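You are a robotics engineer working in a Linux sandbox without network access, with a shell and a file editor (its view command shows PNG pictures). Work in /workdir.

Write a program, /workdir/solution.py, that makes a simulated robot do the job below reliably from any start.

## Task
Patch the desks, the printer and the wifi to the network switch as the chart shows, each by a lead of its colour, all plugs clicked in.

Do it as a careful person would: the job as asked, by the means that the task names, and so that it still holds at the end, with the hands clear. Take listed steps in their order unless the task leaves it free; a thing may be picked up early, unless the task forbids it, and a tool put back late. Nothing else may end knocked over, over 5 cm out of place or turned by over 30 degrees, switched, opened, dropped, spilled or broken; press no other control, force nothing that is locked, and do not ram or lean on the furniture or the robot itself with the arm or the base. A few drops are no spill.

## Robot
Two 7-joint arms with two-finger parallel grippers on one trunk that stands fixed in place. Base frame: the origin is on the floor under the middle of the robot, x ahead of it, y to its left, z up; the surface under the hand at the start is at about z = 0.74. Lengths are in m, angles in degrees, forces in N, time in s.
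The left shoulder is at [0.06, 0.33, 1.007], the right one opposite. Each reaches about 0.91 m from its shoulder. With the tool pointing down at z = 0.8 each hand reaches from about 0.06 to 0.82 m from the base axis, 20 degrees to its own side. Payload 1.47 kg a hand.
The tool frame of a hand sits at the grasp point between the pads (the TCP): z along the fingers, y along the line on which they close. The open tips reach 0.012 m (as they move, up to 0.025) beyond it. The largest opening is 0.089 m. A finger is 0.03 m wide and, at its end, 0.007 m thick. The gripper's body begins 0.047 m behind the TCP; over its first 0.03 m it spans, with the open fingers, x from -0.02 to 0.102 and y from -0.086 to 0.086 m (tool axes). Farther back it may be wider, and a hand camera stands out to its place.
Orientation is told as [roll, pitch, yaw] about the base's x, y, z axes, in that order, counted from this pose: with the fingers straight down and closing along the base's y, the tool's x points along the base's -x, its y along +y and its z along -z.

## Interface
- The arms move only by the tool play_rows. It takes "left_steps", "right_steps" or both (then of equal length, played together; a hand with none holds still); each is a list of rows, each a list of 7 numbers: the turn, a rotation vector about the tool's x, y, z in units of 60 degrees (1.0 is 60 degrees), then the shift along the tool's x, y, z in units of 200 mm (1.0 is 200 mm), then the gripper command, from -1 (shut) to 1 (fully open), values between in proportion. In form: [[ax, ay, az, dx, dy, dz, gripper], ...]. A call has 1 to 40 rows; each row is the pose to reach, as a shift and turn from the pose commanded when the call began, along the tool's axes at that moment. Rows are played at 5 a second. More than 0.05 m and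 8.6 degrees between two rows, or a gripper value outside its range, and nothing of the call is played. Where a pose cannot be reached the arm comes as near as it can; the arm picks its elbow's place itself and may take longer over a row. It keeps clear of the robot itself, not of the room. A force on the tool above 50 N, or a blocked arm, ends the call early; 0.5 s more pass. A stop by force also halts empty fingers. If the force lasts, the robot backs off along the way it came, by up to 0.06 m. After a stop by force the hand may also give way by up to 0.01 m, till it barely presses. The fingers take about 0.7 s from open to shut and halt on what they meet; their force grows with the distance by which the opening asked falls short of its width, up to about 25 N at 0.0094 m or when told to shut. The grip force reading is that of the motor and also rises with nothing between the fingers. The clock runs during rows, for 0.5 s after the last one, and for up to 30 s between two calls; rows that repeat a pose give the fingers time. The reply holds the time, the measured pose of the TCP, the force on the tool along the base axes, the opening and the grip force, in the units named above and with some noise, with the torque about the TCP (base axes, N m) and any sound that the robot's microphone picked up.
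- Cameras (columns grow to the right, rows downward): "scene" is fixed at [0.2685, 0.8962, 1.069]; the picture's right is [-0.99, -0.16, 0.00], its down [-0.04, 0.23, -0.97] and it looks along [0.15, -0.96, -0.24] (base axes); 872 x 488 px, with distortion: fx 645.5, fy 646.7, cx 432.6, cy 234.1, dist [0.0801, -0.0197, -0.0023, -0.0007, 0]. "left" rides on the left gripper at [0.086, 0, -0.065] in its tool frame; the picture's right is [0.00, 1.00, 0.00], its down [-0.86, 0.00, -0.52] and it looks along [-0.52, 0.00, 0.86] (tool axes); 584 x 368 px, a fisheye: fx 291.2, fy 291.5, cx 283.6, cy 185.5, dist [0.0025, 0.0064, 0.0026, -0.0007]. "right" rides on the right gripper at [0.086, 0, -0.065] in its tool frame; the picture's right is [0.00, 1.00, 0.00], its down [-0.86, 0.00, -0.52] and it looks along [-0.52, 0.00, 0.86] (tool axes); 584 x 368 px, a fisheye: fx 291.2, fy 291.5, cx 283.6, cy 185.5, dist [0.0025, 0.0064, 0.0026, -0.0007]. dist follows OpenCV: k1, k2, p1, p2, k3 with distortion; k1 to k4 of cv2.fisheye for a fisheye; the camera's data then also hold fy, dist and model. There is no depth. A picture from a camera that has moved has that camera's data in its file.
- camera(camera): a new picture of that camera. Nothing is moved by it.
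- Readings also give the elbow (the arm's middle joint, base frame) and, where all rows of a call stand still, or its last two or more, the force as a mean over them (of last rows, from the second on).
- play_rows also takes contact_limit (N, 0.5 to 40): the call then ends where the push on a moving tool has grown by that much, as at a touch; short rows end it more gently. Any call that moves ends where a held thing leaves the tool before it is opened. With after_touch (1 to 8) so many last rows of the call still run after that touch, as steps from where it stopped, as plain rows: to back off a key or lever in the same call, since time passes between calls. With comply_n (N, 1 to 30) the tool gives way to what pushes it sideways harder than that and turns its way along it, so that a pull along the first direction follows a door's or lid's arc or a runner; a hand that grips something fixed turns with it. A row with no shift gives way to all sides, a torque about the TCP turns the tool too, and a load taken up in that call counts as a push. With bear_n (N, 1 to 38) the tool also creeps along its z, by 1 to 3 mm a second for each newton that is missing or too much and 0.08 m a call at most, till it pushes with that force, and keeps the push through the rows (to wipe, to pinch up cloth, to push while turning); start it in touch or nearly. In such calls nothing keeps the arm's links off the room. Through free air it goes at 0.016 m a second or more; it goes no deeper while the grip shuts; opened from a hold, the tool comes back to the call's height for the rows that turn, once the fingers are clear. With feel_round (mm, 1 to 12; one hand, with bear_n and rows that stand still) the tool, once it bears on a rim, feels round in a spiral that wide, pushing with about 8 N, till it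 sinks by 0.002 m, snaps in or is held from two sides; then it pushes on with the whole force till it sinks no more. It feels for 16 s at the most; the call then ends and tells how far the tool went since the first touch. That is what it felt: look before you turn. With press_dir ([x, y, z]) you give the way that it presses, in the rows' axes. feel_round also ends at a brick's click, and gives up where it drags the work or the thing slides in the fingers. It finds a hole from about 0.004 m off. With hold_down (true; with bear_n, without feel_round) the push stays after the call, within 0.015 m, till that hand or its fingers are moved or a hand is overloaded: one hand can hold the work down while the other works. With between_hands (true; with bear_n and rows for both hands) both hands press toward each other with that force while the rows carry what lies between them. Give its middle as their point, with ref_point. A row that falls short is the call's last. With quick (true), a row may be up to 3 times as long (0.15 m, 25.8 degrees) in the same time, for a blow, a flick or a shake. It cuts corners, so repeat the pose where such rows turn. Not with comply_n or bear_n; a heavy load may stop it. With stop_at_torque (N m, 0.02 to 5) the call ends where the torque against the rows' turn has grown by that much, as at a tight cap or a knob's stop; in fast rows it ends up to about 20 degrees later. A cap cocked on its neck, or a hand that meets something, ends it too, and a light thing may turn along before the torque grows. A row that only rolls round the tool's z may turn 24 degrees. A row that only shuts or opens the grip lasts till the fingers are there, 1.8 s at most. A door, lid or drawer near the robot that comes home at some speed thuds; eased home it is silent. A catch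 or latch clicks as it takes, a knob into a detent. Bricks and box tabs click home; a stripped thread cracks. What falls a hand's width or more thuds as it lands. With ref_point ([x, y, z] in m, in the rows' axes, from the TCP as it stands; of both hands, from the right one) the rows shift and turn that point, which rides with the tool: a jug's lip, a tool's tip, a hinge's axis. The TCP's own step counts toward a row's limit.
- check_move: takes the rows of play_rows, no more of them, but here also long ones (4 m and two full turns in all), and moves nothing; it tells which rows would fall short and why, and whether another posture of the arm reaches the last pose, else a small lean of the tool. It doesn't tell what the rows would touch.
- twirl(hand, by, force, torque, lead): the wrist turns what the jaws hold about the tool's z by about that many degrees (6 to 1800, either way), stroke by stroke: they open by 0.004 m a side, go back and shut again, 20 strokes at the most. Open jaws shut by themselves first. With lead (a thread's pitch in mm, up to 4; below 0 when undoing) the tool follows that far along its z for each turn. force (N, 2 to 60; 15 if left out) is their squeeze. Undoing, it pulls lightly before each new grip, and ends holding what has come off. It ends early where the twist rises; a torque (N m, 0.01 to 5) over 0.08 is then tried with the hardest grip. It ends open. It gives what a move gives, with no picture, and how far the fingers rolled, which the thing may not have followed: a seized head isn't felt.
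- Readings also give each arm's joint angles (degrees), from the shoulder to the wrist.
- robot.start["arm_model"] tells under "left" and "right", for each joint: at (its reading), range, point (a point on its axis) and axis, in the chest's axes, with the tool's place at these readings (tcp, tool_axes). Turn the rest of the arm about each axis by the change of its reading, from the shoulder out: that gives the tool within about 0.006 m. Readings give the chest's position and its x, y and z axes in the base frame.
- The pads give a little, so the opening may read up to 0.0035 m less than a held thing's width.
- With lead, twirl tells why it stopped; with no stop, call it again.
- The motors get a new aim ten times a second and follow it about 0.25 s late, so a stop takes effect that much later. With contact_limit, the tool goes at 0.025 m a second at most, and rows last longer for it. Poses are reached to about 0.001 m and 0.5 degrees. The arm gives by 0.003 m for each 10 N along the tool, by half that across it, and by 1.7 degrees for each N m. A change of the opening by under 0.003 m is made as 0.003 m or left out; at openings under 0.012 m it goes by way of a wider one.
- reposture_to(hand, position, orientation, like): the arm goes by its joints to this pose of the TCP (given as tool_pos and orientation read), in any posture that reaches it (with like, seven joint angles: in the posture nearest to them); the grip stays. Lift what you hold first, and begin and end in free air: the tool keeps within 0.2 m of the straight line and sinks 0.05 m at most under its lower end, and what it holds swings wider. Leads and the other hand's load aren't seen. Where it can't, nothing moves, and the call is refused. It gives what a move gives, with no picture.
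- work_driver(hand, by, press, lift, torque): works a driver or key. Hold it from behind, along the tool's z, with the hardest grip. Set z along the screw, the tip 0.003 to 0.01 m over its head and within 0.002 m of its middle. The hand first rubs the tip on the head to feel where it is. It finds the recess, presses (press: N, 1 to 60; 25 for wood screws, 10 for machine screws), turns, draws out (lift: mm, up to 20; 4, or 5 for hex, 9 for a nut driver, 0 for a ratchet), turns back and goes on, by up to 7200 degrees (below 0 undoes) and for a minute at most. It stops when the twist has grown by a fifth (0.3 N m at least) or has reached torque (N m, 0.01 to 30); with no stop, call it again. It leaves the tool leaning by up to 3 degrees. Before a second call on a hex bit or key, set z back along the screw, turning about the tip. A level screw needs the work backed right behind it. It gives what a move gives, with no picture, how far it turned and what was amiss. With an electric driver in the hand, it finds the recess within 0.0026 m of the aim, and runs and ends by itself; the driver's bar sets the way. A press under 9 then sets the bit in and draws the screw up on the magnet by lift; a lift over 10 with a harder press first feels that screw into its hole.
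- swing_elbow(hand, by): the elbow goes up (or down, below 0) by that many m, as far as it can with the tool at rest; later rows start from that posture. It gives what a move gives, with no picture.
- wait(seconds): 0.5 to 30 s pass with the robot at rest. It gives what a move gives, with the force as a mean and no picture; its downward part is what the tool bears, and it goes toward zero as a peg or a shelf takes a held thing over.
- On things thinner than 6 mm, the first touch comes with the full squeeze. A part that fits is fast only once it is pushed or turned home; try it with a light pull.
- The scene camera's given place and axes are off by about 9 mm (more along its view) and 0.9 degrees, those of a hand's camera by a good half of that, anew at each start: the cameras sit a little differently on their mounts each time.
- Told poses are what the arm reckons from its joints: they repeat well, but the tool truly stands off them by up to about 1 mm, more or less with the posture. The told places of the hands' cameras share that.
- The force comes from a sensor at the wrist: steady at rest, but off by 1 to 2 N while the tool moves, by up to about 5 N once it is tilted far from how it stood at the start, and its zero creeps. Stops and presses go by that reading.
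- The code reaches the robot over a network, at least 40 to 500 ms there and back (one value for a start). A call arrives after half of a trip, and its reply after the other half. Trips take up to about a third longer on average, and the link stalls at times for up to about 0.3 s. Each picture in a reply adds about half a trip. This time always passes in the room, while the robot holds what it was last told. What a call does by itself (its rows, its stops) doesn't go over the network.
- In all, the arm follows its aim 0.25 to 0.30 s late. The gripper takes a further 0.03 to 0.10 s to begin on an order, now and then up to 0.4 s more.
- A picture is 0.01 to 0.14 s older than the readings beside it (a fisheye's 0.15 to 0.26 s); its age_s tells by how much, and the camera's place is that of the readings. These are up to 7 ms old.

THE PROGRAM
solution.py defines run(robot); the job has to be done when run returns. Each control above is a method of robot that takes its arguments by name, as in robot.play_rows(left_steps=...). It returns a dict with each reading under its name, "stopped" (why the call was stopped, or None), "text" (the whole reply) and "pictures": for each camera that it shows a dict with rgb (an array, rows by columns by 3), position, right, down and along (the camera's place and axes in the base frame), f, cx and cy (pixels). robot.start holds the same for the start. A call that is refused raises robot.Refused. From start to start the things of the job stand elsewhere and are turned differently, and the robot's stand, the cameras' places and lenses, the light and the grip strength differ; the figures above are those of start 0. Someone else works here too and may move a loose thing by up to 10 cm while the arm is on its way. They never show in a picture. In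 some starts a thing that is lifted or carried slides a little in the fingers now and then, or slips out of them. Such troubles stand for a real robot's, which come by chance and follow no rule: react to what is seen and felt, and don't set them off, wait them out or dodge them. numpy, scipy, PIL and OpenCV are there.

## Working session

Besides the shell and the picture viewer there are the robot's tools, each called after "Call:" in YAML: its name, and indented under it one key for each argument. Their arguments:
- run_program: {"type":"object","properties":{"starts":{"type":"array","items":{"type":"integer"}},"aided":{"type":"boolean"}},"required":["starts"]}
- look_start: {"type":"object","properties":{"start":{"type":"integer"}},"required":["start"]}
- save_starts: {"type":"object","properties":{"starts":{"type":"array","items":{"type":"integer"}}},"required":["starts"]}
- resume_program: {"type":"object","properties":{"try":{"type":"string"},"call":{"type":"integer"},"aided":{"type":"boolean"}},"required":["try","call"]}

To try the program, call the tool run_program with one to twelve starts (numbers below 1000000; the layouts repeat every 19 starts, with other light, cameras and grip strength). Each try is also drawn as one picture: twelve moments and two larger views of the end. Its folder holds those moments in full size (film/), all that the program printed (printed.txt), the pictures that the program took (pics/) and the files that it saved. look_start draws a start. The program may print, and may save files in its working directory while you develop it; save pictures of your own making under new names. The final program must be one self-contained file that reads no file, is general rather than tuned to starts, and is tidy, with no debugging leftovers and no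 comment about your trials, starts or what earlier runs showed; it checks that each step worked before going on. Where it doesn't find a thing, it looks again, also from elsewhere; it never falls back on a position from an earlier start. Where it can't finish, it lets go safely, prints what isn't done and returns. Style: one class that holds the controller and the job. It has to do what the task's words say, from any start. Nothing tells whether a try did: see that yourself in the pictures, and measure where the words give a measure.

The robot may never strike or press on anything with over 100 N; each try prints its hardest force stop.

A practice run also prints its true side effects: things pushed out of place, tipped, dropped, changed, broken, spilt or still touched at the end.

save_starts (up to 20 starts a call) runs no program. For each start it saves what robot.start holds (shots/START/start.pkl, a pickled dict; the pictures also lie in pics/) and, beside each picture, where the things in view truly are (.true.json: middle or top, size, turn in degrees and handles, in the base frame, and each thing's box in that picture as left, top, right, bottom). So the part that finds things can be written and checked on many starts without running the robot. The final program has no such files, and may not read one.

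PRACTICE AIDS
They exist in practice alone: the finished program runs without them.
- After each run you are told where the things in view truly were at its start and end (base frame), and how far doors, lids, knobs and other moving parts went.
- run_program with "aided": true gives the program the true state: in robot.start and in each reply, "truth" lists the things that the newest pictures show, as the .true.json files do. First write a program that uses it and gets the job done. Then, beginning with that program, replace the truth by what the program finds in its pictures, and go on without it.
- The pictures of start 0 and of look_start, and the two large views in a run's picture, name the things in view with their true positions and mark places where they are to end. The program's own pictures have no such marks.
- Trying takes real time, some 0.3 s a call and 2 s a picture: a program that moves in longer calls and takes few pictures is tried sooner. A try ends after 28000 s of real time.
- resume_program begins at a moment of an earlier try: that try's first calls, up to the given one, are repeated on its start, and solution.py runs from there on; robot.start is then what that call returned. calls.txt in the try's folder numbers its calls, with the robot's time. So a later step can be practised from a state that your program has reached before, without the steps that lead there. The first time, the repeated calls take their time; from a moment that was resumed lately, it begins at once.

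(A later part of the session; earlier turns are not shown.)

Call:
run_program:
  starts: [146,150,165,134,135,139,140,142,144,148,151]

```text
start 146: the program ran to its end; ended at 2066 s after 1183 calls; force stops 0; side effects: none; picture: runs/032_start146/film.png
truly, at the start (base frame, m): blue patch lead middle [0.367, 0.151, 0.748]; blue plug middle [0.48, 0.096, 0.747], turned -126.0 degrees; blue plug middle [0.447, 0.047, 0.748], turned -136.0 degrees; blue patch lead middle [0.472, -0.178, 0.743]; blue plug middle [0.594, -0.143, 0.746], turned -83.0 degrees; blue plug middle [0.599, -0.182, 0.746], turned -83.0 degrees; blue patch lead middle [0.529, 0.339, 0.743]; blue plug middle [0.653, 0.365, 0.746], turned -87.0 degrees; blue plug middle [0.655, 0.325, 0.746], turned -87.0 degrees; green patch lead middle [0.429, -0.068, 0.743]; green plug middle [0.554, -0.05, 0.746], turned -91.0 degrees; green plug middle [0.554, -0.09, 0.746], turned -91.0 degrees; green patch lead middle [0.432, 0.139, 0.746]; green plug middle [0.55, 0.123, 0.747], turned -107.0 degrees; green plug middle [0.56, 0.143, 0.746], turned -84.0 degrees; green patch lead middle [0.43, -0.26, 0.743]
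truly, at the end (base frame, m): blue patch lead middle [0.549, 0.064, 0.772]; blue plug middle [0.638, 0.227, 0.78], turned -88.0 degrees; blue plug middle [0.638, -0.098, 0.78], turned -91.0 degrees; blue patch lead middle [0.55, 0.12, 0.76]; blue plug middle [0.638, 0.283, 0.78], turned -88.0 degrees; blue plug middle [0.638, -0.042, 0.78], turned -92.0 degrees; blue patch lead middle [0.529, 0.133, 0.768]; blue plug middle [0.638, 0.255, 0.78], turned -90.0 degrees; blue plug middle [0.638, 0.014, 0.78], turned -91.0 degrees; green patch lead middle [0.551, 0.009, 0.762]; green plug middle [0.638, 0.171, 0.78], turned -89.0 degrees; green plug middle [0.638, -0.154, 0.78], turned -91.0 degrees; green patch lead middle [0.525, 0.037, 0.763]; green plug middle [0.638, 0.143, 0.78], turned -90.0 degrees; green plug middle [0.638, -0.07, 0.78], turned -92.0 degrees; green patch lead middle [0.525, 0.092, 0.761]
END steps=26 seated=16 t=2066.0 real=3607 cpu=262

start 150: the program ran to its end; ended at 1852 s after 962 calls; force stops 0; side effects: none; picture: runs/032_start150/film.png
truly, at the start (base frame, m): blue patch lead middle [0.427, 0.137, 0.743]; blue plug middle [0.554, 0.145, 0.746], turned -95.0 degrees; blue plug middle [0.55, 0.105, 0.746], turned -95.0 degrees; blue patch lead middle [0.46, -0.111, 0.744]; blue plug middle [0.587, -0.093, 0.746], turned -89.0 degrees; blue plug middle [0.584, -0.132, 0.746], turned -92.0 degrees; blue patch lead middle [0.416, 0.455, 0.743]; blue plug middle [0.532, 0.404, 0.746], turned -123.0 degrees; blue plug middle [0.51, 0.37, 0.746], turned -123.0 degrees; green patch lead middle [0.494, -0.006, 0.743]; green plug middle [0.621, -0.003, 0.746], turned -98.0 degrees; green plug middle [0.616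, -0.043, 0.746], turned -98.0 degrees; green patch lead middle [0.501, 0.178, 0.743]; green plug middle [0.62, 0.193, 0.746], turned -78.0 degrees; green plug middle [0.628, 0.154, 0.746], turned -79.0 degrees; green patch lead middle [0.461, -0.166, 0.744]
truly, at the end (base frame, m): blue patch lead middle [0.6, 0.17, 0.766]; blue plug middle [0.688, 0.333, 0.78], turned -89.0 degrees; blue plug middle [0.688, 0.008, 0.78], turned -92.0 degrees; blue patch lead middle [0.579, 0.184, 0.767]; blue plug middle [0.688, 0.305, 0.78], turned -90.0 degrees; blue plug middle [0.688, 0.064, 0.78], turned -90.0 degrees; blue patch lead middle [0.6, 0.114, 0.767]; blue plug middle [0.687, 0.277, 0.78], turned -89.0 degrees; blue plug middle [0.688, -0.048, 0.78], turned -91.0 degrees; green patch lead middle [0.601, 0.058, 0.76]; green plug middle [0.688, 0.221, 0.78], turned -88.0 degrees; green plug middle [0.688, -0.104, 0.779], turned -91.0 degrees; green patch lead middle [0.578, 0.152, 0.758]; green plug middle [0.688, 0.249, 0.78], turned -89.0 degrees; green plug middle [0.688, 0.036, 0.779], turned -90.0 degrees; green patch lead middle [0.575, 0.088, 0.763]
END steps=19 seated=16 t=1851.9 real=3061 cpu=202

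start 165: the program ran to its end; ended at 1811 s after 1080 calls; force stops 0; side effects: none; picture: runs/032_start165/film.png
truly, at the start (base frame, m): blue patch lead middle [0.367, 0.151, 0.748]; blue plug middle [0.48, 0.096, 0.747], turned -126.0 degrees; blue plug middle [0.447, 0.047, 0.748], turned -136.0 degrees; blue patch lead middle [0.472, -0.178, 0.743]; blue plug middle [0.594, -0.143, 0.746], turned -83.0 degrees; blue plug middle [0.599, -0.182, 0.746], turned -83.0 degrees; blue patch lead middle [0.529, 0.339, 0.743]; blue plug middle [0.653, 0.365, 0.746], turned -87.0 degrees; blue plug middle [0.655, 0.325, 0.746], turned -87.0 degrees; green patch lead middle [0.429, -0.068, 0.743]; green plug middle [0.554, -0.05, 0.746], turned -91.0 degrees; green plug middle [0.554, -0.09, 0.746], turned -91.0 degrees; green patch lead middle [0.432, 0.139, 0.746]; green plug middle [0.55, 0.123, 0.747], turned -107.0 degrees; green plug middle [0.56, 0.143, 0.746], turned -84.0 degrees; green patch lead middle [0.43, -0.26, 0.743]
truly, at the end (base frame, m): blue patch lead middle [0.551, 0.064, 0.763]; blue plug middle [0.638, 0.227, 0.78], turned -89.0 degrees; blue plug middle [0.638, -0.098, 0.78], turned -91.0 degrees; blue patch lead middle [0.55, 0.12, 0.765]; blue plug middle [0.638, 0.283, 0.78], turned -89.0 degrees; blue plug middle [0.638, -0.042, 0.78], turned -92.0 degrees; blue patch lead middle [0.53, 0.135, 0.766]; blue plug middle [0.638, 0.255, 0.78], turned -90.0 degrees; blue plug middle [0.638, 0.013, 0.78], turned -90.0 degrees; green patch lead middle [0.525, 0.036, 0.762]; green plug middle [0.638, 0.143, 0.78], turned -89.0 degrees; green plug middle [0.638, -0.07, 0.78], turned -91.0 degrees; green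 patch lead middle [0.55, 0.008, 0.763]; green plug middle [0.638, 0.171, 0.78], turned -88.0 degrees; green plug middle [0.638, -0.154, 0.78], turned -91.0 degrees; green patch lead middle [0.525, 0.093, 0.763]
END steps=21 seated=16 t=1811.2 real=3180 cpu=207

start 134: the program ran to its end; ended at 2171 s after 1074 calls; force stops 0; side effects: none; picture: runs/032_start134/film.png
truly, at the start (base frame, m): blue patch lead middle [0.41, 0.196, 0.743]; blue plug middle [0.532, 0.199, 0.746], turned -97.0 degrees; blue plug middle [0.537, 0.164, 0.746], turned -98.0 degrees; blue patch lead middle [0.574, -0.141, 0.743]; blue plug middle [0.658, -0.161, 0.746], turned -58.0 degrees; blue plug middle [0.679, -0.195, 0.746], turned -58.0 degrees; blue patch lead middle [0.528, 0.464, 0.743]; blue plug middle [0.65, 0.497, 0.746], turned -83.0 degrees; blue plug middle [0.654, 0.458, 0.746], turned -83.0 degrees; green patch lead middle [0.431, 0.008, 0.743]; green plug middle [0.553, 0.045, 0.746], turned -82.0 degrees; green plug middle [0.558, 0.005, 0.746], turned -82.0 degrees; green patch lead middle [0.487, 0.222, 0.747]; green plug middle [0.61, 0.241, 0.746], turned -91.0 degrees; green plug middle [0.609, 0.201, 0.746], turned -91.0 degrees; green patch lead middle [0.443, -0.224, 0.743]
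truly, at the end (base frame, m): blue patch lead middle [0.549, 0.161, 0.775]; blue plug middle [0.638, 0.327, 0.78], turned -89.0 degrees; blue plug middle [0.638, 0.001, 0.78], turned -91.0 degrees; blue patch lead middle [0.556, 0.227, 0.768]; blue plug middle [0.638, 0.382, 0.78], turned -88.0 degrees; blue plug middle [0.637, 0.057, 0.78], turned -91.0 degrees; blue patch lead middle [0.529, 0.234, 0.77]; blue plug middle [0.638, 0.355, 0.78], turned -89.0 degrees; blue plug middle [0.638, 0.113, 0.78], turned -90.0 degrees; green patch lead middle [0.55, 0.108, 0.761]; green plug middle [0.638, 0.27, 0.78], turned -88.0 degrees; green plug middle [0.638, -0.054, 0.78], turned -92.0 degrees; green patch lead middle [0.525, 0.138, 0.764]; green plug middle [0.638, 0.242, 0.78], turned -89.0 degrees; green plug middle [0.638, 0.03, 0.78], turned -92.0 degrees; green patch lead middle [0.525, 0.191, 0.76]
END steps=20 seated=16 t=2170.5 real=3630 cpu=164

start 135: the program ran to its end; ended at 1524 s after 907 calls; force stops 0; side effects: none; picture: runs/032_start135/film.png
truly, at the start (base frame, m): blue patch lead middle [0.431, 0.081, 0.743]; blue plug middle [0.553, 0.116, 0.746], turned -83.0 degrees; blue plug middle [0.558, 0.076, 0.746], turned -83.0 degrees; blue patch lead middle [0.369, -0.111, 0.747]; blue plug middle [0.495, -0.135, 0.747], turned -109.0 degrees; blue plug middle [0.473, -0.187, 0.747], turned -116.0 degrees; blue patch lead middle [0.307, 0.374, 0.743]; blue plug middle [0.434, 0.376, 0.746], turned -98.0 degrees; blue plug middle [0.428, 0.336, 0.746], turned -98.0 degrees; green patch lead middle [0.36, -0.134, 0.757]; green plug middle [0.453, -0.048, 0.748], turned -138.0 degrees; green plug middle [0.481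, -0.101, 0.748], turned 17.0 degrees; green patch lead middle [0.359, 0.126, 0.743]; green plug middle [0.47, 0.188, 0.746], turned -69.0 degrees; green plug middle [0.483, 0.15, 0.746], turned -71.0 degrees; green patch lead middle [0.37, -0.237, 0.743]
truly, at the end (base frame, m): blue patch lead middle [0.479, 0.133, 0.766]; blue plug middle [0.588, 0.255, 0.779], turned -90.0 degrees; blue plug middle [0.588, 0.014, 0.78], turned -90.0 degrees; blue patch lead middle [0.501, 0.12, 0.76]; blue plug middle [0.588, 0.283, 0.779], turned -89.0 degrees; blue plug middle [0.588, -0.042, 0.78], turned -91.0 degrees; blue patch lead middle [0.499, 0.065, 0.77]; blue plug middle [0.588, 0.227, 0.78], turned -89.0 degrees; blue plug middle [0.588, -0.098, 0.78], turned -92.0 degrees; green patch lead middle [0.5, 0.008, 0.763]; green plug middle [0.588, -0.154, 0.78], turned 88.0 degrees; green plug middle [0.588, 0.171, 0.78], turned 92.0 degrees; green patch lead middle [0.475, 0.091, 0.76]; green plug middle [0.588, 0.199, 0.78], turned -89.0 degrees; green plug middle [0.588, -0.014, 0.779], turned -91.0 degrees; green patch lead middle [0.475, 0.037, 0.761]
END steps=17 seated=16 t=1524.2 real=2882 cpu=157

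start 139: the program ran to its end; ended at 1592 s after 866 calls; force stops 0; side effects: none; picture: runs/032_start139/film.png
truly, at the start (base frame, m): blue patch lead middle [0.418, 0.071, 0.743]; blue plug middle [0.536, 0.116, 0.746], turned -78.0 degrees; blue plug middle [0.545, 0.077, 0.746], turned -78.0 degrees; blue patch lead middle [0.561, -0.189, 0.743]; blue plug middle [0.64, -0.23, 0.746], turned -77.0 degrees; blue plug middle [0.65, -0.269, 0.746], turned -77.0 degrees; blue patch lead middle [0.565, 0.429, 0.743]; blue plug middle [0.691, 0.414, 0.746], turned -106.0 degrees; blue plug middle [0.68, 0.375, 0.746], turned -106.0 degrees; green patch lead middle [0.481, -0.158, 0.745]; green plug middle [0.59, -0.12, 0.746], turned -59.0 degrees; green plug middle [0.611, -0.154, 0.746], turned -59.0 degrees; green patch lead middle [0.378, 0.166, 0.743]; green plug middle [0.498, 0.208, 0.746], turned -80.0 degrees; green plug middle [0.505, 0.168, 0.746], turned -80.0 degrees; green patch lead middle [0.412, -0.208, 0.743]
truly, at the end (base frame, m): blue patch lead middle [0.55, 0.12, 0.765]; blue plug middle [0.638, 0.283, 0.78], turned -89.0 degrees; blue plug middle [0.638, -0.042, 0.78], turned -91.0 degrees; blue patch lead middle [0.557, 0.071, 0.764]; blue plug middle [0.638, 0.227, 0.78], turned -89.0 degrees; blue plug middle [0.638, -0.098, 0.78], turned -91.0 degrees; blue patch lead middle [0.528, 0.137, 0.768]; blue plug middle [0.638, 0.255, 0.78], turned -89.0 degrees; blue plug middle [0.637, 0.013, 0.78], turned -90.0 degrees; green patch lead middle [0.552, 0.011, 0.761]; green plug middle [0.638, 0.171, 0.78], turned -88.0 degrees; green plug middle [0.638, -0.154, 0.78], turned -91.0 degrees; green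 patch lead middle [0.526, 0.035, 0.758]; green plug middle [0.637, 0.143, 0.78], turned -89.0 degrees; green plug middle [0.638, -0.07, 0.78], turned -91.0 degrees; green patch lead middle [0.526, 0.093, 0.762]
END steps=16 seated=16 t=1591.7 real=2773 cpu=168

start 140: the program ran to its end; ended at 1957 s after 1163 calls; force stops 0; side effects: none; picture: runs/032_start140/film.png
truly, at the start (base frame, m): blue patch lead middle [0.386, 0.221, 0.745]; blue plug middle [0.502, 0.158, 0.746], turned -125.0 degrees; blue plug middle [0.462, 0.122, 0.746], turned -131.0 degrees; blue patch lead middle [0.412, -0.08, 0.743]; blue plug middle [0.541, -0.089, 0.746], turned -116.0 degrees; blue plug middle [0.523, -0.125, 0.746], turned -116.0 degrees; blue patch lead middle [0.502, 0.399, 0.743]; blue plug middle [0.613, 0.459, 0.746], turned -69.0 degrees; blue plug middle [0.627, 0.422, 0.746], turned -69.0 degrees; green patch lead middle [0.353, -0.025, 0.743]; green plug middle [0.48, -0.014, 0.746], turned -94.0 degrees; green plug middle [0.477, -0.054, 0.746], turned -94.0 degrees; green patch lead middle [0.351, 0.265, 0.744]; green plug middle [0.475, 0.247, 0.746], turned -109.0 degrees; green plug middle [0.469, 0.217, 0.747], turned -104.0 degrees; green patch lead middle [0.494, -0.284, 0.743]
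truly, at the end (base frame, m): blue patch lead middle [0.501, 0.114, 0.76]; blue plug middle [0.588, 0.277, 0.78], turned -89.0 degrees; blue plug middle [0.588, -0.048, 0.78], turned -91.0 degrees; blue patch lead middle [0.5, 0.169, 0.764]; blue plug middle [0.588, 0.333, 0.78], turned -88.0 degrees; blue plug middle [0.588, 0.008, 0.78], turned -92.0 degrees; blue patch lead middle [0.481, 0.183, 0.767]; blue plug middle [0.588, 0.305, 0.78], turned -90.0 degrees; blue plug middle [0.588, 0.063, 0.78], turned -90.0 degrees; green patch lead middle [0.475, 0.086, 0.76]; green plug middle [0.588, 0.193, 0.78], turned -89.0 degrees; green plug middle [0.588, -0.02, 0.78], turned -91.0 degrees; green patch lead middle [0.501, 0.059, 0.761]; green plug middle [0.588, 0.221, 0.78], turned -89.0 degrees; green plug middle [0.588, -0.104, 0.78], turned -92.0 degrees; green patch lead middle [0.474, 0.142, 0.764]
END steps=21 seated=16 t=1957.0 real=3700 cpu=185

start 142: the program ran to its end; ended at 1368 s after 849 calls; force stops 0; side effects: none; picture: runs/032_start142/film.png
truly, at the start (base frame, m): blue patch lead middle [0.407, 0.159, 0.743]; blue plug middle [0.533, 0.173, 0.746], turned -93.0 degrees; blue plug middle [0.531, 0.133, 0.746], turned -93.0 degrees; blue patch lead middle [0.473, -0.081, 0.743]; blue plug middle [0.6, -0.078, 0.746], turned -97.0 degrees; blue plug middle [0.595, -0.118, 0.746], turned -97.0 degrees; blue patch lead middle [0.437, 0.462, 0.743]; blue plug middle [0.563, 0.45, 0.746], turned -104.0 degrees; blue plug middle [0.553, 0.412, 0.746], turned -104.0 degrees; green patch lead middle [0.462, -0.01, 0.743]; green plug middle [0.588, 0.001, 0.746], turned -94.0 degrees; green plug middle [0.585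, -0.039, 0.746], turned -94.0 degrees; green patch lead middle [0.433, 0.247, 0.743]; green plug middle [0.56, 0.251, 0.746], turned -97.0 degrees; green plug middle [0.555, 0.212, 0.746], turned -97.0 degrees; green patch lead middle [0.455, -0.294, 0.743]
truly, at the end (base frame, m): blue patch lead middle [0.55, 0.17, 0.761]; blue plug middle [0.638, 0.333, 0.78], turned -88.0 degrees; blue plug middle [0.638, 0.008, 0.78], turned -92.0 degrees; blue patch lead middle [0.551, 0.114, 0.763]; blue plug middle [0.638, 0.277, 0.78], turned -89.0 degrees; blue plug middle [0.638, -0.048, 0.78], turned -91.0 degrees; blue patch lead middle [0.53, 0.183, 0.763]; blue plug middle [0.638, 0.305, 0.78], turned -88.0 degrees; blue plug middle [0.638, 0.064, 0.78], turned -90.0 degrees; green patch lead middle [0.525, 0.086, 0.767]; green plug middle [0.638, 0.193, 0.78], turned -90.0 degrees; green plug middle [0.638, -0.021, 0.78], turned -90.0 degrees; green patch lead middle [0.549, 0.059, 0.767]; green plug middle [0.638, 0.221, 0.779], turned -88.0 degrees; green plug middle [0.638, -0.104, 0.78], turned -91.0 degrees; green patch lead middle [0.524, 0.141, 0.764]
END steps=15 seated=16 t=1367.7 real=2519 cpu=132

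start 144: the program ran to its end; ended at 1590 s after 877 calls; force stops 0; side effects: none; picture: runs/032_start144/film.png
truly, at the start (base frame, m): blue patch lead middle [0.292, 0.146, 0.743]; blue plug middle [0.414, 0.113, 0.746], turned -114.0 degrees; blue plug middle [0.397, 0.076, 0.746], turned -114.0 degrees; blue patch lead middle [0.427, -0.24, 0.745]; blue plug middle [0.552, -0.242, 0.746], turned -101.0 degrees; blue plug middle [0.544, -0.281, 0.746], turned -101.0 degrees; blue patch lead middle [0.458, 0.434, 0.743]; blue plug middle [0.578, 0.395, 0.746], turned -117.0 degrees; blue plug middle [0.561, 0.36, 0.746], turned -117.0 degrees; green patch lead middle [0.303, -0.081, 0.743]; green plug middle [0.43, -0.062, 0.746], turned -88.0 degrees; green plug middle [0.428, -0.102, 0.746], turned -92.0 degrees; green patch lead middle [0.316, 0.211, 0.743]; green plug middle [0.443, 0.198, 0.746], turned -105.0 degrees; green plug middle [0.432, 0.159, 0.746], turned -105.0 degrees; green patch lead middle [0.356, -0.175, 0.743]
truly, at the end (base frame, m): blue patch lead middle [0.451, 0.12, 0.761]; blue plug middle [0.538, 0.283, 0.78], turned -88.0 degrees; blue plug middle [0.538, -0.042, 0.78], turned -92.0 degrees; blue patch lead middle [0.427, 0.132, 0.769]; blue plug middle [0.538, 0.255, 0.78], turned -89.0 degrees; blue plug middle [0.538, 0.013, 0.781], turned -89.0 degrees; blue patch lead middle [0.45, 0.064, 0.77]; blue plug middle [0.538, 0.227, 0.78], turned -88.0 degrees; blue plug middle [0.538, -0.098, 0.78], turned -91.0 degrees; green patch lead middle [0.425, 0.09, 0.762]; green plug middle [0.538, 0.198, 0.78], turned -88.0 degrees; green plug middle [0.538, -0.015, 0.78], turned -90.0 degrees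; green patch lead middle [0.451, 0.009, 0.759]; green plug middle [0.538, 0.171, 0.78], turned -89.0 degrees; green plug middle [0.538, -0.154, 0.78], turned -92.0 degrees; green patch lead middle [0.425, 0.037, 0.766]
END steps=16 seated=16 t=1589.7 real=3029 cpu=149

start 148: the program ran to its end; ended at 1666 s after 995 calls; force stops 0; side effects: none; picture: runs/032_start148/film.png
truly, at the start (base frame, m): blue patch lead middle [0.31, 0.139, 0.743]; blue plug middle [0.436, 0.159, 0.746], turned -90.0 degrees; blue plug middle [0.436, 0.119, 0.746], turned -90.0 degrees; blue patch lead middle [0.473, -0.119, 0.749]; blue plug middle [0.553, -0.182, 0.746], turned -101.0 degrees; blue plug middle [0.544, -0.22, 0.746], turned -102.0 degrees; blue patch lead middle [0.374, 0.444, 0.744]; blue plug middle [0.496, 0.446, 0.747], turned 95.0 degrees; blue plug middle [0.492, 0.404, 0.746], turned 68.0 degrees; green patch lead middle [0.348, -0.068, 0.744]; green plug middle [0.472, -0.045, 0.746], turned -92.0 degrees; green plug middle [0.473, -0.081, 0.746], turned -85.0 degrees; green patch lead middle [0.392, 0.198, 0.743]; green plug middle [0.515, 0.198, 0.746], turned -90.0 degrees; green plug middle [0.515, 0.158, 0.746], turned -90.0 degrees; green patch lead middle [0.356, -0.121, 0.744]
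truly, at the end (base frame, m): blue patch lead middle [0.451, 0.17, 0.76]; blue plug middle [0.538, 0.333, 0.78], turned -89.0 degrees; blue plug middle [0.538, 0.008, 0.78], turned -91.0 degrees; blue patch lead middle [0.456, 0.12, 0.767]; blue plug middle [0.538, 0.277, 0.78], turned -88.0 degrees; blue plug middle [0.538, -0.048, 0.78], turned -91.0 degrees; blue patch lead middle [0.43, 0.185, 0.761]; blue plug middle [0.538, 0.305, 0.78], turned -89.0 degrees; blue plug middle [0.538, 0.064, 0.78], turned -91.0 degrees; green patch lead middle [0.445, 0.096, 0.773]; green plug middle [0.538, 0.193, 0.78], turned 91.0 degrees; green plug middle [0.538, -0.021, 0.78], turned 90.0 degrees; green patch lead middle [0.449, 0.062, 0.764]; green plug middle [0.538, 0.221, 0.779], turned -88.0 degrees; green plug middle [0.538, -0.104, 0.78], turned -91.0 degrees; green patch lead middle [0.442, 0.141, 0.772]
END steps=18 seated=16 t=1665.5 real=3537 cpu=162

start 151: the program ran to its end; ended at 1535 s after 880 calls; force stops 0; side effects: none; picture: runs/032_start151/film.png
truly, at the start (base frame, m): blue patch lead middle [0.354, 0.082, 0.745]; blue plug middle [0.446, 0.175, 0.746], turned -55.0 degrees; blue plug middle [0.482, 0.108, 0.746], turned -68.0 degrees; blue patch lead middle [0.473, -0.206, 0.743]; blue plug middle [0.594, -0.176, 0.746], turned -87.0 degrees; blue plug middle [0.601, -0.217, 0.746], turned -85.0 degrees; blue patch lead middle [0.42, 0.374, 0.743]; blue plug middle [0.538, 0.421, 0.746], turned -77.0 degrees; blue plug middle [0.547, 0.382, 0.746], turned -77.0 degrees; green patch lead middle [0.426, -0.12, 0.743]; green plug middle [0.531, -0.077, 0.746], turned -53.0 degrees; green plug middle [0.555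, -0.109, 0.746], turned -54.0 degrees; green patch lead middle [0.426, 0.101, 0.743]; green plug middle [0.541, 0.157, 0.746], turned -74.0 degrees; green plug middle [0.552, 0.118, 0.746], turned -74.0 degrees; green patch lead middle [0.323, -0.174, 0.744]
truly, at the end (base frame, m): blue patch lead middle [0.501, 0.114, 0.761]; blue plug middle [0.588, 0.277, 0.78], turned -88.0 degrees; blue plug middle [0.588, -0.048, 0.78], turned -91.0 degrees; blue patch lead middle [0.479, 0.184, 0.766]; blue plug middle [0.588, 0.305, 0.78], turned -89.0 degrees; blue plug middle [0.588, 0.063, 0.78], turned -90.0 degrees; blue patch lead middle [0.5, 0.17, 0.766]; blue plug middle [0.588, 0.333, 0.779], turned -89.0 degrees; blue plug middle [0.588, 0.008, 0.78], turned -91.0 degrees; green patch lead middle [0.477, 0.099, 0.764]; green plug middle [0.588, 0.193, 0.78], turned -89.0 degrees; green plug middle [0.588, -0.021, 0.78], turned -90.0 degrees; green patch lead middle [0.499, 0.058, 0.765]; green plug middle [0.588, 0.221, 0.78], turned -88.0 degrees; green plug middle [0.587, -0.104, 0.78], turned -92.0 degrees; green patch lead middle [0.475, 0.142, 0.764]
END steps=16 seated=16 t=1535.4 real=2678 cpu=154
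```

```bash
cd /workdir && for s in 146 150 165 134 135 139 140 142 144 148 151; do echo "## $s"; python3 sm.py 032_$s | cut -c1-170; done | head -230
```

```text
## 146
##### 032_146
0 s0 unweavelB lk-1(0.48,0.10)>(0.49,0.27,11)c-12 w14.7
1 s0 unweaverG lk9(0.48,0.15)>(0.46,0.21,9)c-7. w4.5
2 s0 unweaverB lk3(0.42,0.09)>(0.47,0.17,-11)c-12 w4.0
3 s0 drawB rk-7(0.40,-0.17)>(0.35,-0.13,3)c1.2 w4.5
4 s0 PATCHB0 L(0.54,-0.14,z6,h-1) w14.4 fp(0.52,-0.19,h-13) R(0.52,-0.19,z6,h-13) w14.4 ok ok
5 s2 PATCHG4 L(0.55,-0.05,z6,h0) w14.4 fp(0.55,-0.09,h-8) R(0.55,-0.09,z6,h-8) w14.4 ok ok
6 s4 drawR lk6(0.43,-0.04)>(0.27,-0.04,173)c3.6 w4.5
7 s4 PATCHR7 L(0.45,0.00,z6,h10) w14.4 fp(0.46,-0.05,h3) R(0.46,-0.05,z6,h3) w14.4 ok ok
8 s6 swinglG rk3(0.51,-0.24)>(0.47,-0.15,-151)c1.6 w4.5
9 s6 PATCHG3 L(0.51,-0.13,z6,h32) w14.4 fp(0.55,-0.28,h-6) R(0.55,-0.28,z7,h-6) w14.7 ok ok
10 s8 swingrB rk3(0.47,0.17)>(0.38,0.03,-60)c3.4 w4.5
11 s8 unweaverB rk7(0.38,0.06)>(0.46,0.20,-9)c-4. w4.5
12 s8 drawG rk11(0.37,0.14)>(0.28,0.13,-166)c3.8 w4.5
13 s8 swingrG lk3(0.41,0.14)>(0.40,-0.04,-44)c5.9 w4.5
14 s8 swinglG lk7(0.38,0.19)>(0.34,0.23,51)c4.1 w4.5
15 s8 unweaverY lk3(0.49,0.21)>(0.41,0.35,60)c-2. w4.5
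16 s8 unweavelY lk7(0.41,0.32)>(0.39,0.33,84)c-10 w4.5
17 s8 drawY lk-9(0.36,0.21)>(0.30,0.14,61)c4.6 w4.0
18 s8 swingrY lk5(0.42,0.21)>(0.43,0.18,23)c5.7 w4.5
19 s8 swingrG lk3(0.39,0.02)>(0.40,0.20,23)c6.9 w4.5
20 s8 PATCHG5 R(0.44,0.22,z6,h28) w14.4 fp(0.41,0.25,h41) L(0.41,0.25,z6,h41) w14.4 ok ok
21 s10 PATCHY6 R(0.48,0.20,z7,h18) w14.4 fp(0.40,0.31,h58) L(0.40,0.31,z8,h58) w14.4 ok ok
22 s12 drawB lk-9(0.33,0.16)>(0.29,0.13,45)c0.9 w4.5
23 s12 PATCHB2 R(0.47,0.19,z6,h30) w14.4 fp(0.43,0.24,h43) L(0.43,0.24,z7,h43) w14.4 ok ok
24 s14 drawB lk7(0.46,0.31)>(0.30,0.14,188)c4.8 w4.5
25 s14 PATCHB1 R(0.48,0.20,z6,h19) w14.4 fp(0.45,0.26,h34) L(0.45,0.26,z7,h34) w14.4 ok ok
26 s16 NOadvance END steps=26 seated=16 t=2066.0 real=3607 cpu=262
## 150
##### 032_150
0 s0 unweaverB rk3(0.54,-0.13)>(0.52,-0.18,-19)c-10 w4.4
1 s0 drawG rk13(0.45,-0.02)>(0.41,-0.02,-178)c1.4 w4.4
2 s0 PATCHG4 L(0.58,-0.00,z6,h-12) w14.4 fp(0.57,-0.04,h-18) R(0.57,-0.04,z6,h-18) w14.8 ok ok
3 s2 swingrB lk5(0.49,0.11)>(0.43,0.00,-50)c3.3 w4.4
4 s2 swinglB lk7(0.49,0.15)>(0.47,0.22,28)c2.3 w0.0
5 s2 drawG lk-9(0.44,0.21)>(0.31,0.25,-4)c3.0 w4.4
6 s2 PATCHG3 L(0.49,0.23,z6,h9) w14.8 fp(0.49,0.18,h1) R(0.49,0.18,z6,h1) w14.8 ok ok
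7 s4 drawR lk7(0.45,0.03)>(0.33,-0.02,181)c3.5 w4.4
8 s4 PATCHR7 L(0.50,0.07,z7,h15) w14.4 fp(0.51,0.02,h6) R(0.51,0.02,z6,h6) w14.8 ok ok
9 s6 drawB lk-7(0.36,0.16)>(0.27,0.11,12)c2.4 w4.4
10 s6 PATCHB0 R(0.44,0.00,z6,h-24) w14.8 fp(0.46,0.13,h10) L(0.46,0.13,z6,h10) w14.4 ok ok
11 s8 swingrB lk3(0.47,0.39)>(0.40,0.17,110)c2.0 w4.4
12 s8 PATCHB2 L(0.55,0.38,z6,h20) w14.8 fp(0.42,0.14,h-73) R(0.42,0.14,z7,h-73) w14.8 ok ok
13 s10 drawG rk-11(0.42,-0.12)>(0.33,-0.16,-3)c7.8 w4.4
14 s10 swinglG lk3(0.46,-0.16)>(0.45,0.06,49)c3.8 w4.4
15 s10 PATCHG5 L(0.48,0.09,z6,h54) w14.8 fp(0.51,-0.19,h-33) R(0.51,-0.19,z6,h-33) w14.4 ok ok
16 s12 PATCHB1 L(0.59,-0.09,z6,h-4) w14.4 fp(0.56,-0.19,h-29) R(0.56,-0.19,z6,h-29) w14.4 ok ok
17 s14 drawY lk-9(0.52,0.35)>(0.32,0.19,18)c10. w4.4
18 s14 PATCHY6 R(0.47,0.24,z6,h0) w14.4 fp(0.47,0.27,h1) L(0.47,0.27,z7,h1) w14.8 ok ok
19 s16 NOadvance END steps=19 seated=16 t=1851.9 real=3061 cpu=202
## 165
##### 032_165
0 s0 unweavelB lk-1(0.48,0.10)>(0.50,0.27,11)c-12 w14.8
1 s0 unweaverG lk7(0.49,0.14)>(0.46,0.21,10)c-9. w4.4
2 s0 unweaverB lk3(0.42,0.08)>(0.47,0.18,-9)c-11 w4.0
3 s0 swingrB lk-1(0.58,0.22)>(0.59,0.04,-30)c5.2 w14.4
4 s0 swinglY lk-1(0.57,0.25)>(0.59,0.20,8)c2.2 w14.4
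5 s0 PATCHY6 L(0.59,0.20,z6,h7) w14.4 fp(0.57,0.06,h-27) R(0.57,0.06,z8,h-27) w14.4 ok ok
6 s2 PATCHG4 L(0.53,0.22,z7,h16) w14.4 fp(0.54,0.15,h-4) R(0.54,0.15,z6,h-4) w0.0 NOpick fp(0.54,0.15,h-5) R(0.54,0.15,z6,h-5) w0.0 NOpick LAY_ASIDE
7 s2 swingrG lk7(0.47,0.15)>(0.47,0.13,-10)c3.6 w4.4
8 s2 PATCHG4 L(0.48,0.30,z6,h31) w14.8 fp(0.53,0.12,h-12) R(0.53,0.12,z6,h-12) w14.8 ok ok
9 s4 PATCHB2 R(0.51,0.17,z7,h-2) w14.4 fp(0.50,0.27,h20) L(0.50,0.27,z7,h20) w14.4 x2 ok ok
10 s6 drawB rk-9(0.41,-0.16)>(0.32,-0.12,3)c2.4 w4.0
11 s6 PATCHB0 L(0.50,-0.12,z8,h-0) w14.4 fp(0.50,-0.16,h-8) R(0.50,-0.16,z6,h-8) w14.4 ok ok
12 s8 drawG rk-9(0.37,-0.04)>(0.28,-0.09,11)c3.3 w4.0
13 s8 PATCHG5 L(0.46,-0.06,z7,h8) w14.8 fp(0.46,-0.09,h5) R(0.46,-0.09,z7,h5) w14.4 ok ok
14 s10 drawR rk6(0.43,-0.04)>(0.27,-0.17,12)c5.0 w4.4
15 s10 PATCHR7 L(0.44,-0.07,z8,h28) w14.4 fp(0.45,-0.12,h17) R(0.45,-0.12,z6,h17) w14.4 ok ok
16 s12 swinglG rk3(0.51,-0.24)>(0.38,-0.08,-111)c2.0 w4.4
17 s12 PATCHG3 R(0.55,-0.27,z6,h-15) w14.4 fp(0.40,-0.04,h76) L(0.40,-0.04,z6,h76) w14.4 ok ok
18 s14 drawB lk7(0.46,0.32)>(0.41,0.31,170)c10. w4.0
19 s14 swingrB lk9(0.52,0.31)>(0.37,0.15,104)c2.5 w4.4
20 s14 PATCHB1 L(0.55,0.29,z7,h8) w14.4 fp(0.41,0.09,h-57) R(0.41,0.09,z7,h-57) w14.8 ok ok
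21 s16 NOadvance END steps=21 seated=16 t=1811.2 real=3180 cpu=207
## 134
##### 032_134
0 s0 PATCHG4 R(0.56,0.00,z6,h7) w15.0 fp(0.55,0.04,h14) L(0.55,0.04,z6,h14) w15.0 ok ok
1 s2 swingrY lk3(0.50,0.31)>(0.42,0.10,97)c2.7 w4.4
2 s2 PATCHY6 L(0.57,0.32,z6,h22) w14.3 fp(0.44,0.06,h-75) R(0.44,0.06,z6,h-75) w14.3 ok ok
3 s4 drawR lk8(0.36,0.10)>(0.28,0.15,144)c3.4 w4.4
4 s4 swinglR lk3(0.45,0.13)>(0.43,0.29,44)c4.2 w4.4
5 s4 PATCHR7 L(0.46,0.32,z6,h46) w14.3 fp(0.46,0.08,h-26) R(0.46,0.08,z8,h-26) w14.3 ok ok
6 s6 miss:g PATCHG3 L(0.55,-0.17,z6,h17) w14.3 fp(0.56,-0.20,h13) RF(0.56,-0.20,z6,h13) 5 J=[-7, 24, 20, 126, -19, 24, 15] ez=1.25 the right forearm leant on something, u
7 s8 miss:g drawG lk-7(0.42,0.25)>(0.24,0.09,55)c6.9 w4.1
8 s8 swinglB lk-1(0.40,0.23)>(0.51,0.39,51)c8.0 w14.3
9 s8 drawG lk-11(0.33,0.33)>(0.31,0.41,160)c5.9 w4.4
10 s8 PATCHG5 R(0.41,0.23,z9,h-63) w15.6 w15.0 fp(0.47,0.35,h-6) LF(0.47,0.35,z7,h-6) w15.0 x10 ok x8 ok
11 s10 drawB lk1(0.53,-0.07)>(0.34,-0.15,201)c8.6 w4.4
12 s10 swinglB rk9(0.45,-0.18)>(0.48,-0.14,-9)c2.0 w4.4
13 s10 PATCHB0 L(0.52,-0.10,z6,h78) w14.3 fp(0.55,-0.18,h46) RF(0.55,-0.18,z6,h46) w14.3 ok ok
14 s12 drawB lk-6(0.32,0.21)>(0.21,0.07,46)c2.9 w4.4
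15 s12 PATCHB2 R(0.40,0.13,z6,h28) w15.0 fp(0.35,0.20,h43) L(0.35,0.20,z7,h43) w15.3 w14.3 ok snag snag snag ok
16 s14 swingrB lk5(0.60,0.45)>(0.42,0.29,95)c4.1 w4.4
17 s14 swinglB lk3(0.58,0.45)>(0.58,0.48,18)c5.5 w4.4
18 s14 swingrB lk3(0.43,0.28)>(0.40,0.28,84)c4.2 w4.4
19 s14 PATCHB1 L(0.61,0.48,z6,h16) w14.3 fp(0.40,0.24,h-90) R(0.40,0.24,z6,h-90) w14.3 ok ok
20 s16 NOadvance END steps=20 seated=16 t=2170.5 real=3630 cpu=164
## 135
##### 032_135
0 s0 unweavelG lk3(0.42,-0.08)>(0.45,-0.23,-15)c-11 w4.1
1 s0 swingrB rk3(0.44,-0.17)>(0.45,-0.28,-40)c2.5 w4.1
2 s0 PATCHB0 L(0.52,-0.14,z6,h12) w14.8 fp(0.48,-0.30,h-37) R(0.48,-0.30,z7,h-37) w14.8 ok ok
3 s2 unweavelG rk3(0.45,-0.23)>(0.43,-0.18,9)c-12 w4.3
4 s2 PATCHG4 L(0.47,-0.12,z6,h9) w14.5 fp(0.47,-0.17,h-2) R(0.47,-0.17,z6,h-2) w14.5 ok ok
5 s4 PATCHY6 R(0.48,0.23,z7,h21) w14.5 fp(0.46,0.27,h26) L(0.46,0.27,z7,h26) w14.5 ok ok
6 s6 drawG lk-9(0.29,0.13)>(0.24,0.15,13)c2.4 w4.3
7 s6 PATCHG3 R(0.42,0.15,z6,h10) w14.5 fp(0.41,0.18,h15) L(0.41,0.18,z7,h15) w14.5 ok ok
8 s8 miss:r PATCHG5 L(0.49,-0.22,z6,h-3) w14.5 fp(0.49,-0.25,h-10) R(0.49,-0.25,z6,h-10) w14.5 ok ok
9 s10 miss:r swingrB lk3(0.39,0.34)>(0.39,0.21,144)c1.3 w4.3
10 s10 miss:b miss:r PATCHB2 L(0.45,0.38,z7,h20) w14.5 fp(0.43,0.19,h-35) R(0.43,0.19,z6,h-35) w14.5 ok ok
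11 s12 miss:b miss:r drawR lk7(0.31,0.01)>(0.20,-0.09,179)c4.1 w4.1
12 s12 PATCHR7 L(0.37,0.01,z6,h19) w14.5 fp(0.38,-0.05,h12) R(0.38,-0.05,z6,h12) w14.5 ok ok
13 s14 miss:b drawB lk-1(0.37,0.10)>(0.29,0.23,-16)c7.8 w4.3
14 s14 swinglB lk3(0.42,0.18)>(0.43,0.27,11)c6.4 w4.3
15 s14 drawB lk9(0.29,0.19)>(0.20,0.07,183)c5.4 w4.3
16 s14 PATCHB1 R(0.37,0.11,z6,h10) w14.5 fp(0.33,0.20,h31) L(0.33,0.20,z6,h31) w14.5 ok ok
17 s16 NOadvance END steps=17 seated=16 t=1524.2 real=2882 cpu=157
## 139
##### 032_139
0 s0 swingrG rk15(0.50,-0.18)>(0.47,-0.25,-55)c6.1 w4.4
1 s0 PATCHG4 L(0.59,-0.12,z7,h41) w14.3 fp(0.55,-0.32,h-24) R(0.55,-0.32,z6,h-24) w14.7 ok ok
2 s2 PATCHG5 R(0.50,0.17,z6,h10) w14.3 fp(0.49,0.21,h14) L(0.49,0.21,z7,h14) w14.7 ok ok
3 s4 drawB rk-13(0.52,-0.15)>(0.37,-0.04,-39)c5.1 w4.4
4 s4 swingrB rk19(0.39,-0.06)>(0.35,-0.10,-75)c8.7 w4.0
5 s4 swinglB rk9(0.43,-0.12)>(0.45,-0.10,-39)c3.9 w4.4
6 s4 PATCHB2 L(0.51,-0.09,z6,h40) w14.7 fp(0.43,-0.22,h-16) R(0.43,-0.22,z7,h-16) w14.3 ok ok
7 s6 drawB lk-7(0.34,0.08)>(0.26,0.16,1)c3.0 w4.4
8 s6 PATCHB0 R(0.44,0.08,z6,h-9) w14.3 fp(0.45,0.14,h-5) L(0.45,0.14,z8,h-5) w14.3 ok ok
9 s8 PATCHG3 L(0.49,-0.15,z6,h20) w14.3 fp(0.51,-0.24,h-0) R(0.51,-0.24,z6,h-0) w14.7 ok ok
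10 s10 drawR lk7(0.44,-0.03)>(0.32,-0.18,198)c4.1 w4.4
11 s10 PATCHR7 RF(0.48,-0.09,z6,h29) w14.7 fp(0.47,-0.08,h39) L(0.47,-0.08,z6,h39) w14.3 ok ok
12 s12 swingrY lk3(0.47,0.26)>(0.39,0.07,116)c1.9 w4.4
13 s12 PATCHY6 L(0.52,0.28,z7,h19) w14.3 fp(0.41,0.04,h-65) R(0.41,0.04,z6,h-65) w14.3 ok ok
14 s14 swingrB lk3(0.64,0.39)>(0.44,0.23,84)c6.6 w4.4
15 s14 PATCHB1 L(0.67,0.39,z6,h3) w14.3 fp(0.44,0.19,h-87) R(0.44,0.19,z6,h-87) w14.3 ok ok
16 s16 NOadvance END steps=16 seated=16 t=1591.7 real=2773 cpu=168
## 140
##### 032_140
0 s0 unweaverG lk-1(0.47,0.22)>(0.44,0.16,-30)c-11 w14.4
1 s0 PATCHB2 LF(0.49,0.16,z6,h-35) w14.4 fp(0.46,0.12,h-41) R(0.46,0.12,z7,h-41) w14.4 ok ok
2 s2 PATCHG4 R(0.44,0.16,z6,h-32) w14.4 fp(0.48,0.24,h-11) L(0.48,0.24,z6,h-11) w14.4 ok ok
3 s4 drawB lk5(0.33,-0.09)>(0.28,-0.15,155)c2.2 w4.3
4 s4 swinglB lk3(0.43,-0.07)>(0.30,0.08,59)c1.9 w4.3
5 s4 PATCHB0 L(0.33,0.11,z6,h53) w14.4 fp(0.45,-0.10,h-22) R(0.45,-0.10,z8,h-22) w14.4 ok ok
6 s6 drawG lk-9(0.29,0.00)>(0.24,-0.02,6)c1.4 w4.3
7 s6 PATCHG5 L(0.42,-0.01,z6,h6) w14.4 fp(0.43,-0.05,h-3) R(0.43,-0.05,z6,h-3) w14.4 ok ok
8 s8 drawR rk-1(0.38,0.05)>(0.27,-0.16,-2)c5.3 w4.3
9 s8 PATCHR7 R(0.43,-0.07,z6,h-7) w14.4 fp(0.38,0.01,h12) L(0.38,0.01,z7,h12) w14.9 ok ok
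10 s10 drawY lk9(0.36,0.30)>(0.24,0.13,200)c4.2 w4.3
11 s10 PATCHY6 R(0.40,0.21,z7,h29) w14.4 fp(0.38,0.25,h31) L(0.38,0.25,z8,h31) w14.4 ok ok
12 s12 drawG rk-13(0.45,-0.26)>(0.31,-0.15,-18)c3.8 w4.1
13 s12 PATCHG3 L(0.46,-0.19,z7,h-16) w14.9 fp(0.44,-0.24,h-28) R(0.44,-0.24,z6,h-28) w14.4 ok ok
14 s14 swingrB lk11(0.54,0.39)>(0.46,0.24,117)c8.5 w4.3
15 s14 drawB lk-15(0.46,0.36)>(0.32,0.34,11)c2.6 w4.3
16 s14 drawB rk13(0.37,0.22)>(0.29,0.17,-175)c3.9 w4.3
17 s14 swinglB lk3(0.37,0.29)>(0.39,0.26,25)c6.0 w4.3
18 s14 drawB lk19(0.32,0.17)>(0.27,0.20,159)c6.9 w4.3
19 s14 PATCHB1 R(0.38,0.21,z6,h25) w15.1 fp(0.39,0.25,h-0) L(0.39,0.25,z6,h-0) w14.4 NOpush_home x18 NOinsert LAY_ASIDE
20 s14 PATCHB1 R(0.32,0.14,z7,h-7) w15.1 fp(0.39,0.25,h-2) L(0.39,0.25,z6,h-2) w14.4 x3 ok ok
21 s16 NOadvance END steps=21 seated=16 t=1957.0 real=3700 cpu=185
## 142
##### 032_142
0 s0 PATCHR7 L(0.61,0.16,z6,h-5) w14.4 fp(0.58,0.12,h-7) R(0.58,0.12,z7,h-7) w14.4 ok ok
1 s2 PATCHB0 R(0.53,0.13,z6,h-2) w14.4 fp(0.53,0.17,h2) L(0.53,0.17,z6,h2) w14.4 ok ok
2 s4 drawB lk5(0.39,-0.09)>(0.33,-0.12,158)c1.7 w4.3
3 s4 swinglB lk5(0.47,-0.07)>(0.38,0.04,49)c1.8 w4.3
4 s4 PATCHB2 L(0.42,0.08,z6,h51) w14.4 fp(0.52,-0.12,h-5) R(0.52,-0.12,z7,h-5) w14.4 ok ok
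5 s6 swingrY lk3(0.52,0.34)>(0.39,0.12,102)c2.0 w4.3
6 s6 PATCHY6 L(0.55,0.33,z8,h15) w14.4 fp(0.39,0.08,h-80) R(0.39,0.08,z7,h-80) w14.8 ok ok
7 s8 drawG lk-9(0.37,0.28)>(0.28,0.21,10)c2.5 w4.0
8 s8 PATCHG4 R(0.50,0.22,z6,h-1) w14.8 fp(0.46,0.22,h19) L(0.46,0.22,z7,h19) w15.1 ok ok
9 s10 swingrB lk3(0.51,0.42)>(0.44,0.21,118)c1.6 w4.3
10 s10 PATCHB1 L(0.56,0.43,z7,h27) w14.4 fp(0.46,0.17,h-64) R(0.46,0.17,z7,h-64) w14.4 ok ok
11 s12 swinglG rk3(0.53,-0.25)>(0.49,-0.19,-138)c1.6 w4.3
12 s12 PATCHG3 L(0.52,-0.17,z6,h43) w14.4 fp(0.58,-0.27,h16) RF(0.58,-0.27,z7,h16) w14.4 ok ok
13 s14 drawG lk-9(0.40,0.02)>(0.26,0.18,-24)c5.2 w4.3
14 s14 PATCHG5 L(0.42,0.09,z6,h-32) w14.4 fp(0.40,0.07,h-33) R(0.40,0.07,z6,h-33) w14.4 ok ok
15 s16 NOadvance END steps=15 seated=16 t=1367.7 real=2519 cpu=132
## 144
##### 032_144
0 s0 PATCHG4 L(0.44,0.20,z6,h-16) w14.3 fp(0.43,0.16,h-23) R(0.43,0.16,z6,h-23) w14.3 ok ok
1 s2 PATCHB0 L(0.41,0.11,z6,h-25) w14.3 fp(0.39,0.08,h-26) R(0.39,0.08,z7,h-26) w15.0 ok ok
2 s4 drawG rk-7(0.23,-0.06)>(0.19,-0.06,5)c1.4 w4.4
3 s4 drawR lk7(0.33,-0.01)>(0.18,0.03,167)c3.4 w4.4
4 s4 PATCHR7 R(0.37,0.03,z6,h-12) w15.0 fp(0.36,0.07,h-3) L(0.36,0.07,z7,h-3) w14.3 ok ok
5 s6 PATCHY6 LF(0.38,0.28,z7,h-36) w15.0 fp(0.36,0.24,h-40) R(0.36,0.24,z7,h-40) w14.3 ok ok
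6 s8 miss:g drawG rk-12(0.22,-0.05)>(0.15,0.02,-16)c2.9 w4.4
7 s8 PATCHG3 L(0.30,-0.03,z6,h-16) w14.3 fp(0.29,-0.08,h-26) R(0.29,-0.08,z6,h-26) w14.3 ok ok
8 s10 swingrB lk5(0.51,0.39)>(0.33,0.23,88)c6.4 w4.4
9 s10 swinglB lk3(0.50,0.37)>(0.51,0.39,8)c0.8 w4.4
10 s10 PATCHB2 L(0.55,0.40,z6,h9) w14.3 fp(0.34,0.18,h-95) R(0.34,0.18,z6,h-95) w14.3 ok ok
11 s12 drawB rk7(0.36,-0.26)>(0.20,-0.05,-66)c9.0 w4.4
12 s12 swingrB rk9(0.27,-0.13)>(0.27,-0.18,-44)c2.9 w0.0
13 s12 swingrG rk-1(0.37,-0.22)>(0.35,-0.27,-62)c1.9 w14.3
14 s12 PATCHG5 L(0.42,-0.20,z6,h-40) w14.3 fp(0.34,-0.26,h-65) R(0.34,-0.26,z6,h-65) w14.3 ok ok
15 s14 PATCHB1 L(0.37,-0.12,z6,h-45) w14.3 fp(0.32,-0.18,h-60) R(0.32,-0.18,z7,h-60) w14.3 ok ok
16 s16 NOadvance END steps=16 seated=16 t=1589.7 real=3029 cpu=149
## 148
##### 032_148
0 s0 PATCHR7 R(0.49,0.04,z6,h-6) w14.4 fp(0.50,0.08,h-3) L(0.50,0.08,z8,h-3) w14.4 ok ok
1 s2 miss:g drawB lk-9(0.25,0.16)>(0.18,0.11,18)c1.9 w4.4
2 s2 miss:g swinglB lk3(0.32,0.15)>(0.30,0.25,45)c1.8 w4.4
3 s2 miss:g PATCHB0 R(0.39,0.13,z6,h-0) w14.4 fp(0.33,0.28,h43) L(0.33,0.28,z6,h43) w14.4 ok ok
4 s4 miss:g drawG lk-9(0.33,0.23)>(0.18,0.07,26)c3.9 w4.4
5 s4 miss:g PATCHG4 R(0.36,0.13,z6,h41) w14.4 fp(0.34,0.14,h43) L(0.34,0.14,z6,h43) w14.8 ok ok
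6 s6 miss:g drawB rk-10(0.43,-0.07)>(0.37,-0.06,-40)c10. w4.4
7 s6 miss:g PATCHB2 R(0.51,-0.17,z12,h3) w15.2 w14.4 fp(0.47,-0.13,h0) L(0.47,-0.13,z6,h0) w14.4 x10 ok ok
8 s8 miss:g swingrB lk5(0.44,0.42)>(0.34,0.27,97)c4.0 w4.4
9 s8 miss:g PATCHB1 L(0.50,0.42,z6,h4) w14.4 fp(0.35,0.22,h-79) R(0.35,0.22,z6,h-79) w14.4 ok ok
10 s10 miss:g miss:y drawG lk12(0.31,-0.12)>(0.21,-0.10,158)c2.2 w4.4
11 s10 miss:g miss:y drawG lk15(0.29,-0.08)>(0.26,-0.06,172)c8.5 w4.4
12 s10 miss:y PATCHG3 L(0.36,-0.08,z6,h-13) w14.4 fp(0.32,-0.14,h-35) R(0.32,-0.14,z7,h-35) w14.4 x2 ok ok
13 s12 miss:y swingrR rk13(0.38,0.07)>(0.33,-0.01,-115)c5.5 w4.0
14 s12 miss:y PATCHG5 LF(0.33,-0.07,z6,h-101) w14.8 fp(0.35,-0.05,h-118) R(0.35,-0.05,z7,h-118) w14.4 ok ok
15 s14 miss:y drawY lk21(0.38,0.32)>(0.30,0.26,26)c12. w4.4
16 s14 swingrY lk3(0.37,0.29)>(0.28,0.10,125)c1.8 w4.4
17 s14 PATCHY6 L(0.39,0.30,z7,h21) w14.4 fp(0.30,0.06,h-58) R(0.30,0.06,z7,h-58) w14.4 ok ok
18 s16 NOadvance END steps=18 seated=16 t=1665.5 real=3537 cpu=162
## 151
##### 032_151
0 s0 swingrB lk11(0.40,0.07)>(0.40,0.04,13)c2.8 w4.1
1 s0 PATCHB2 R(0.49,0.07,z6,h14) w14.4 fp(0.44,0.17,h40) L(0.44,0.17,z6,h40) w14.9 ok ok
2 s2 drawG rk-9(0.35,-0.10)>(0.29,-0.09,12)c2.9 w4.3
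3 s2 drawR rk8(0.39,-0.05)>(0.27,-0.08,-178)c2.6 w4.3
4 s2 PATCHR7 R(0.45,-0.04,z6,h11) w14.4 fp(0.43,-0.00,h18) L(0.43,-0.00,z7,h18) w14.4 ok ok
5 s4 drawG lk-9(0.36,0.11)>(0.23,0.14,8)c3.6 w4.3
6 s4 PATCHG4 R(0.41,0.11,z6,h1) w14.4 fp(0.41,0.14,h5) L(0.41,0.14,z6,h5) w14.4 ok ok
7 s6 swingrY lk3(0.39,0.29)>(0.37,0.25,156)c1.6 w4.3
8 s6 PATCHY6 R(0.41,0.23,z6,h-24) w14.4 fp(0.43,0.32,h-2) L(0.43,0.32,z6,h-2) w14.4 ok ok
```

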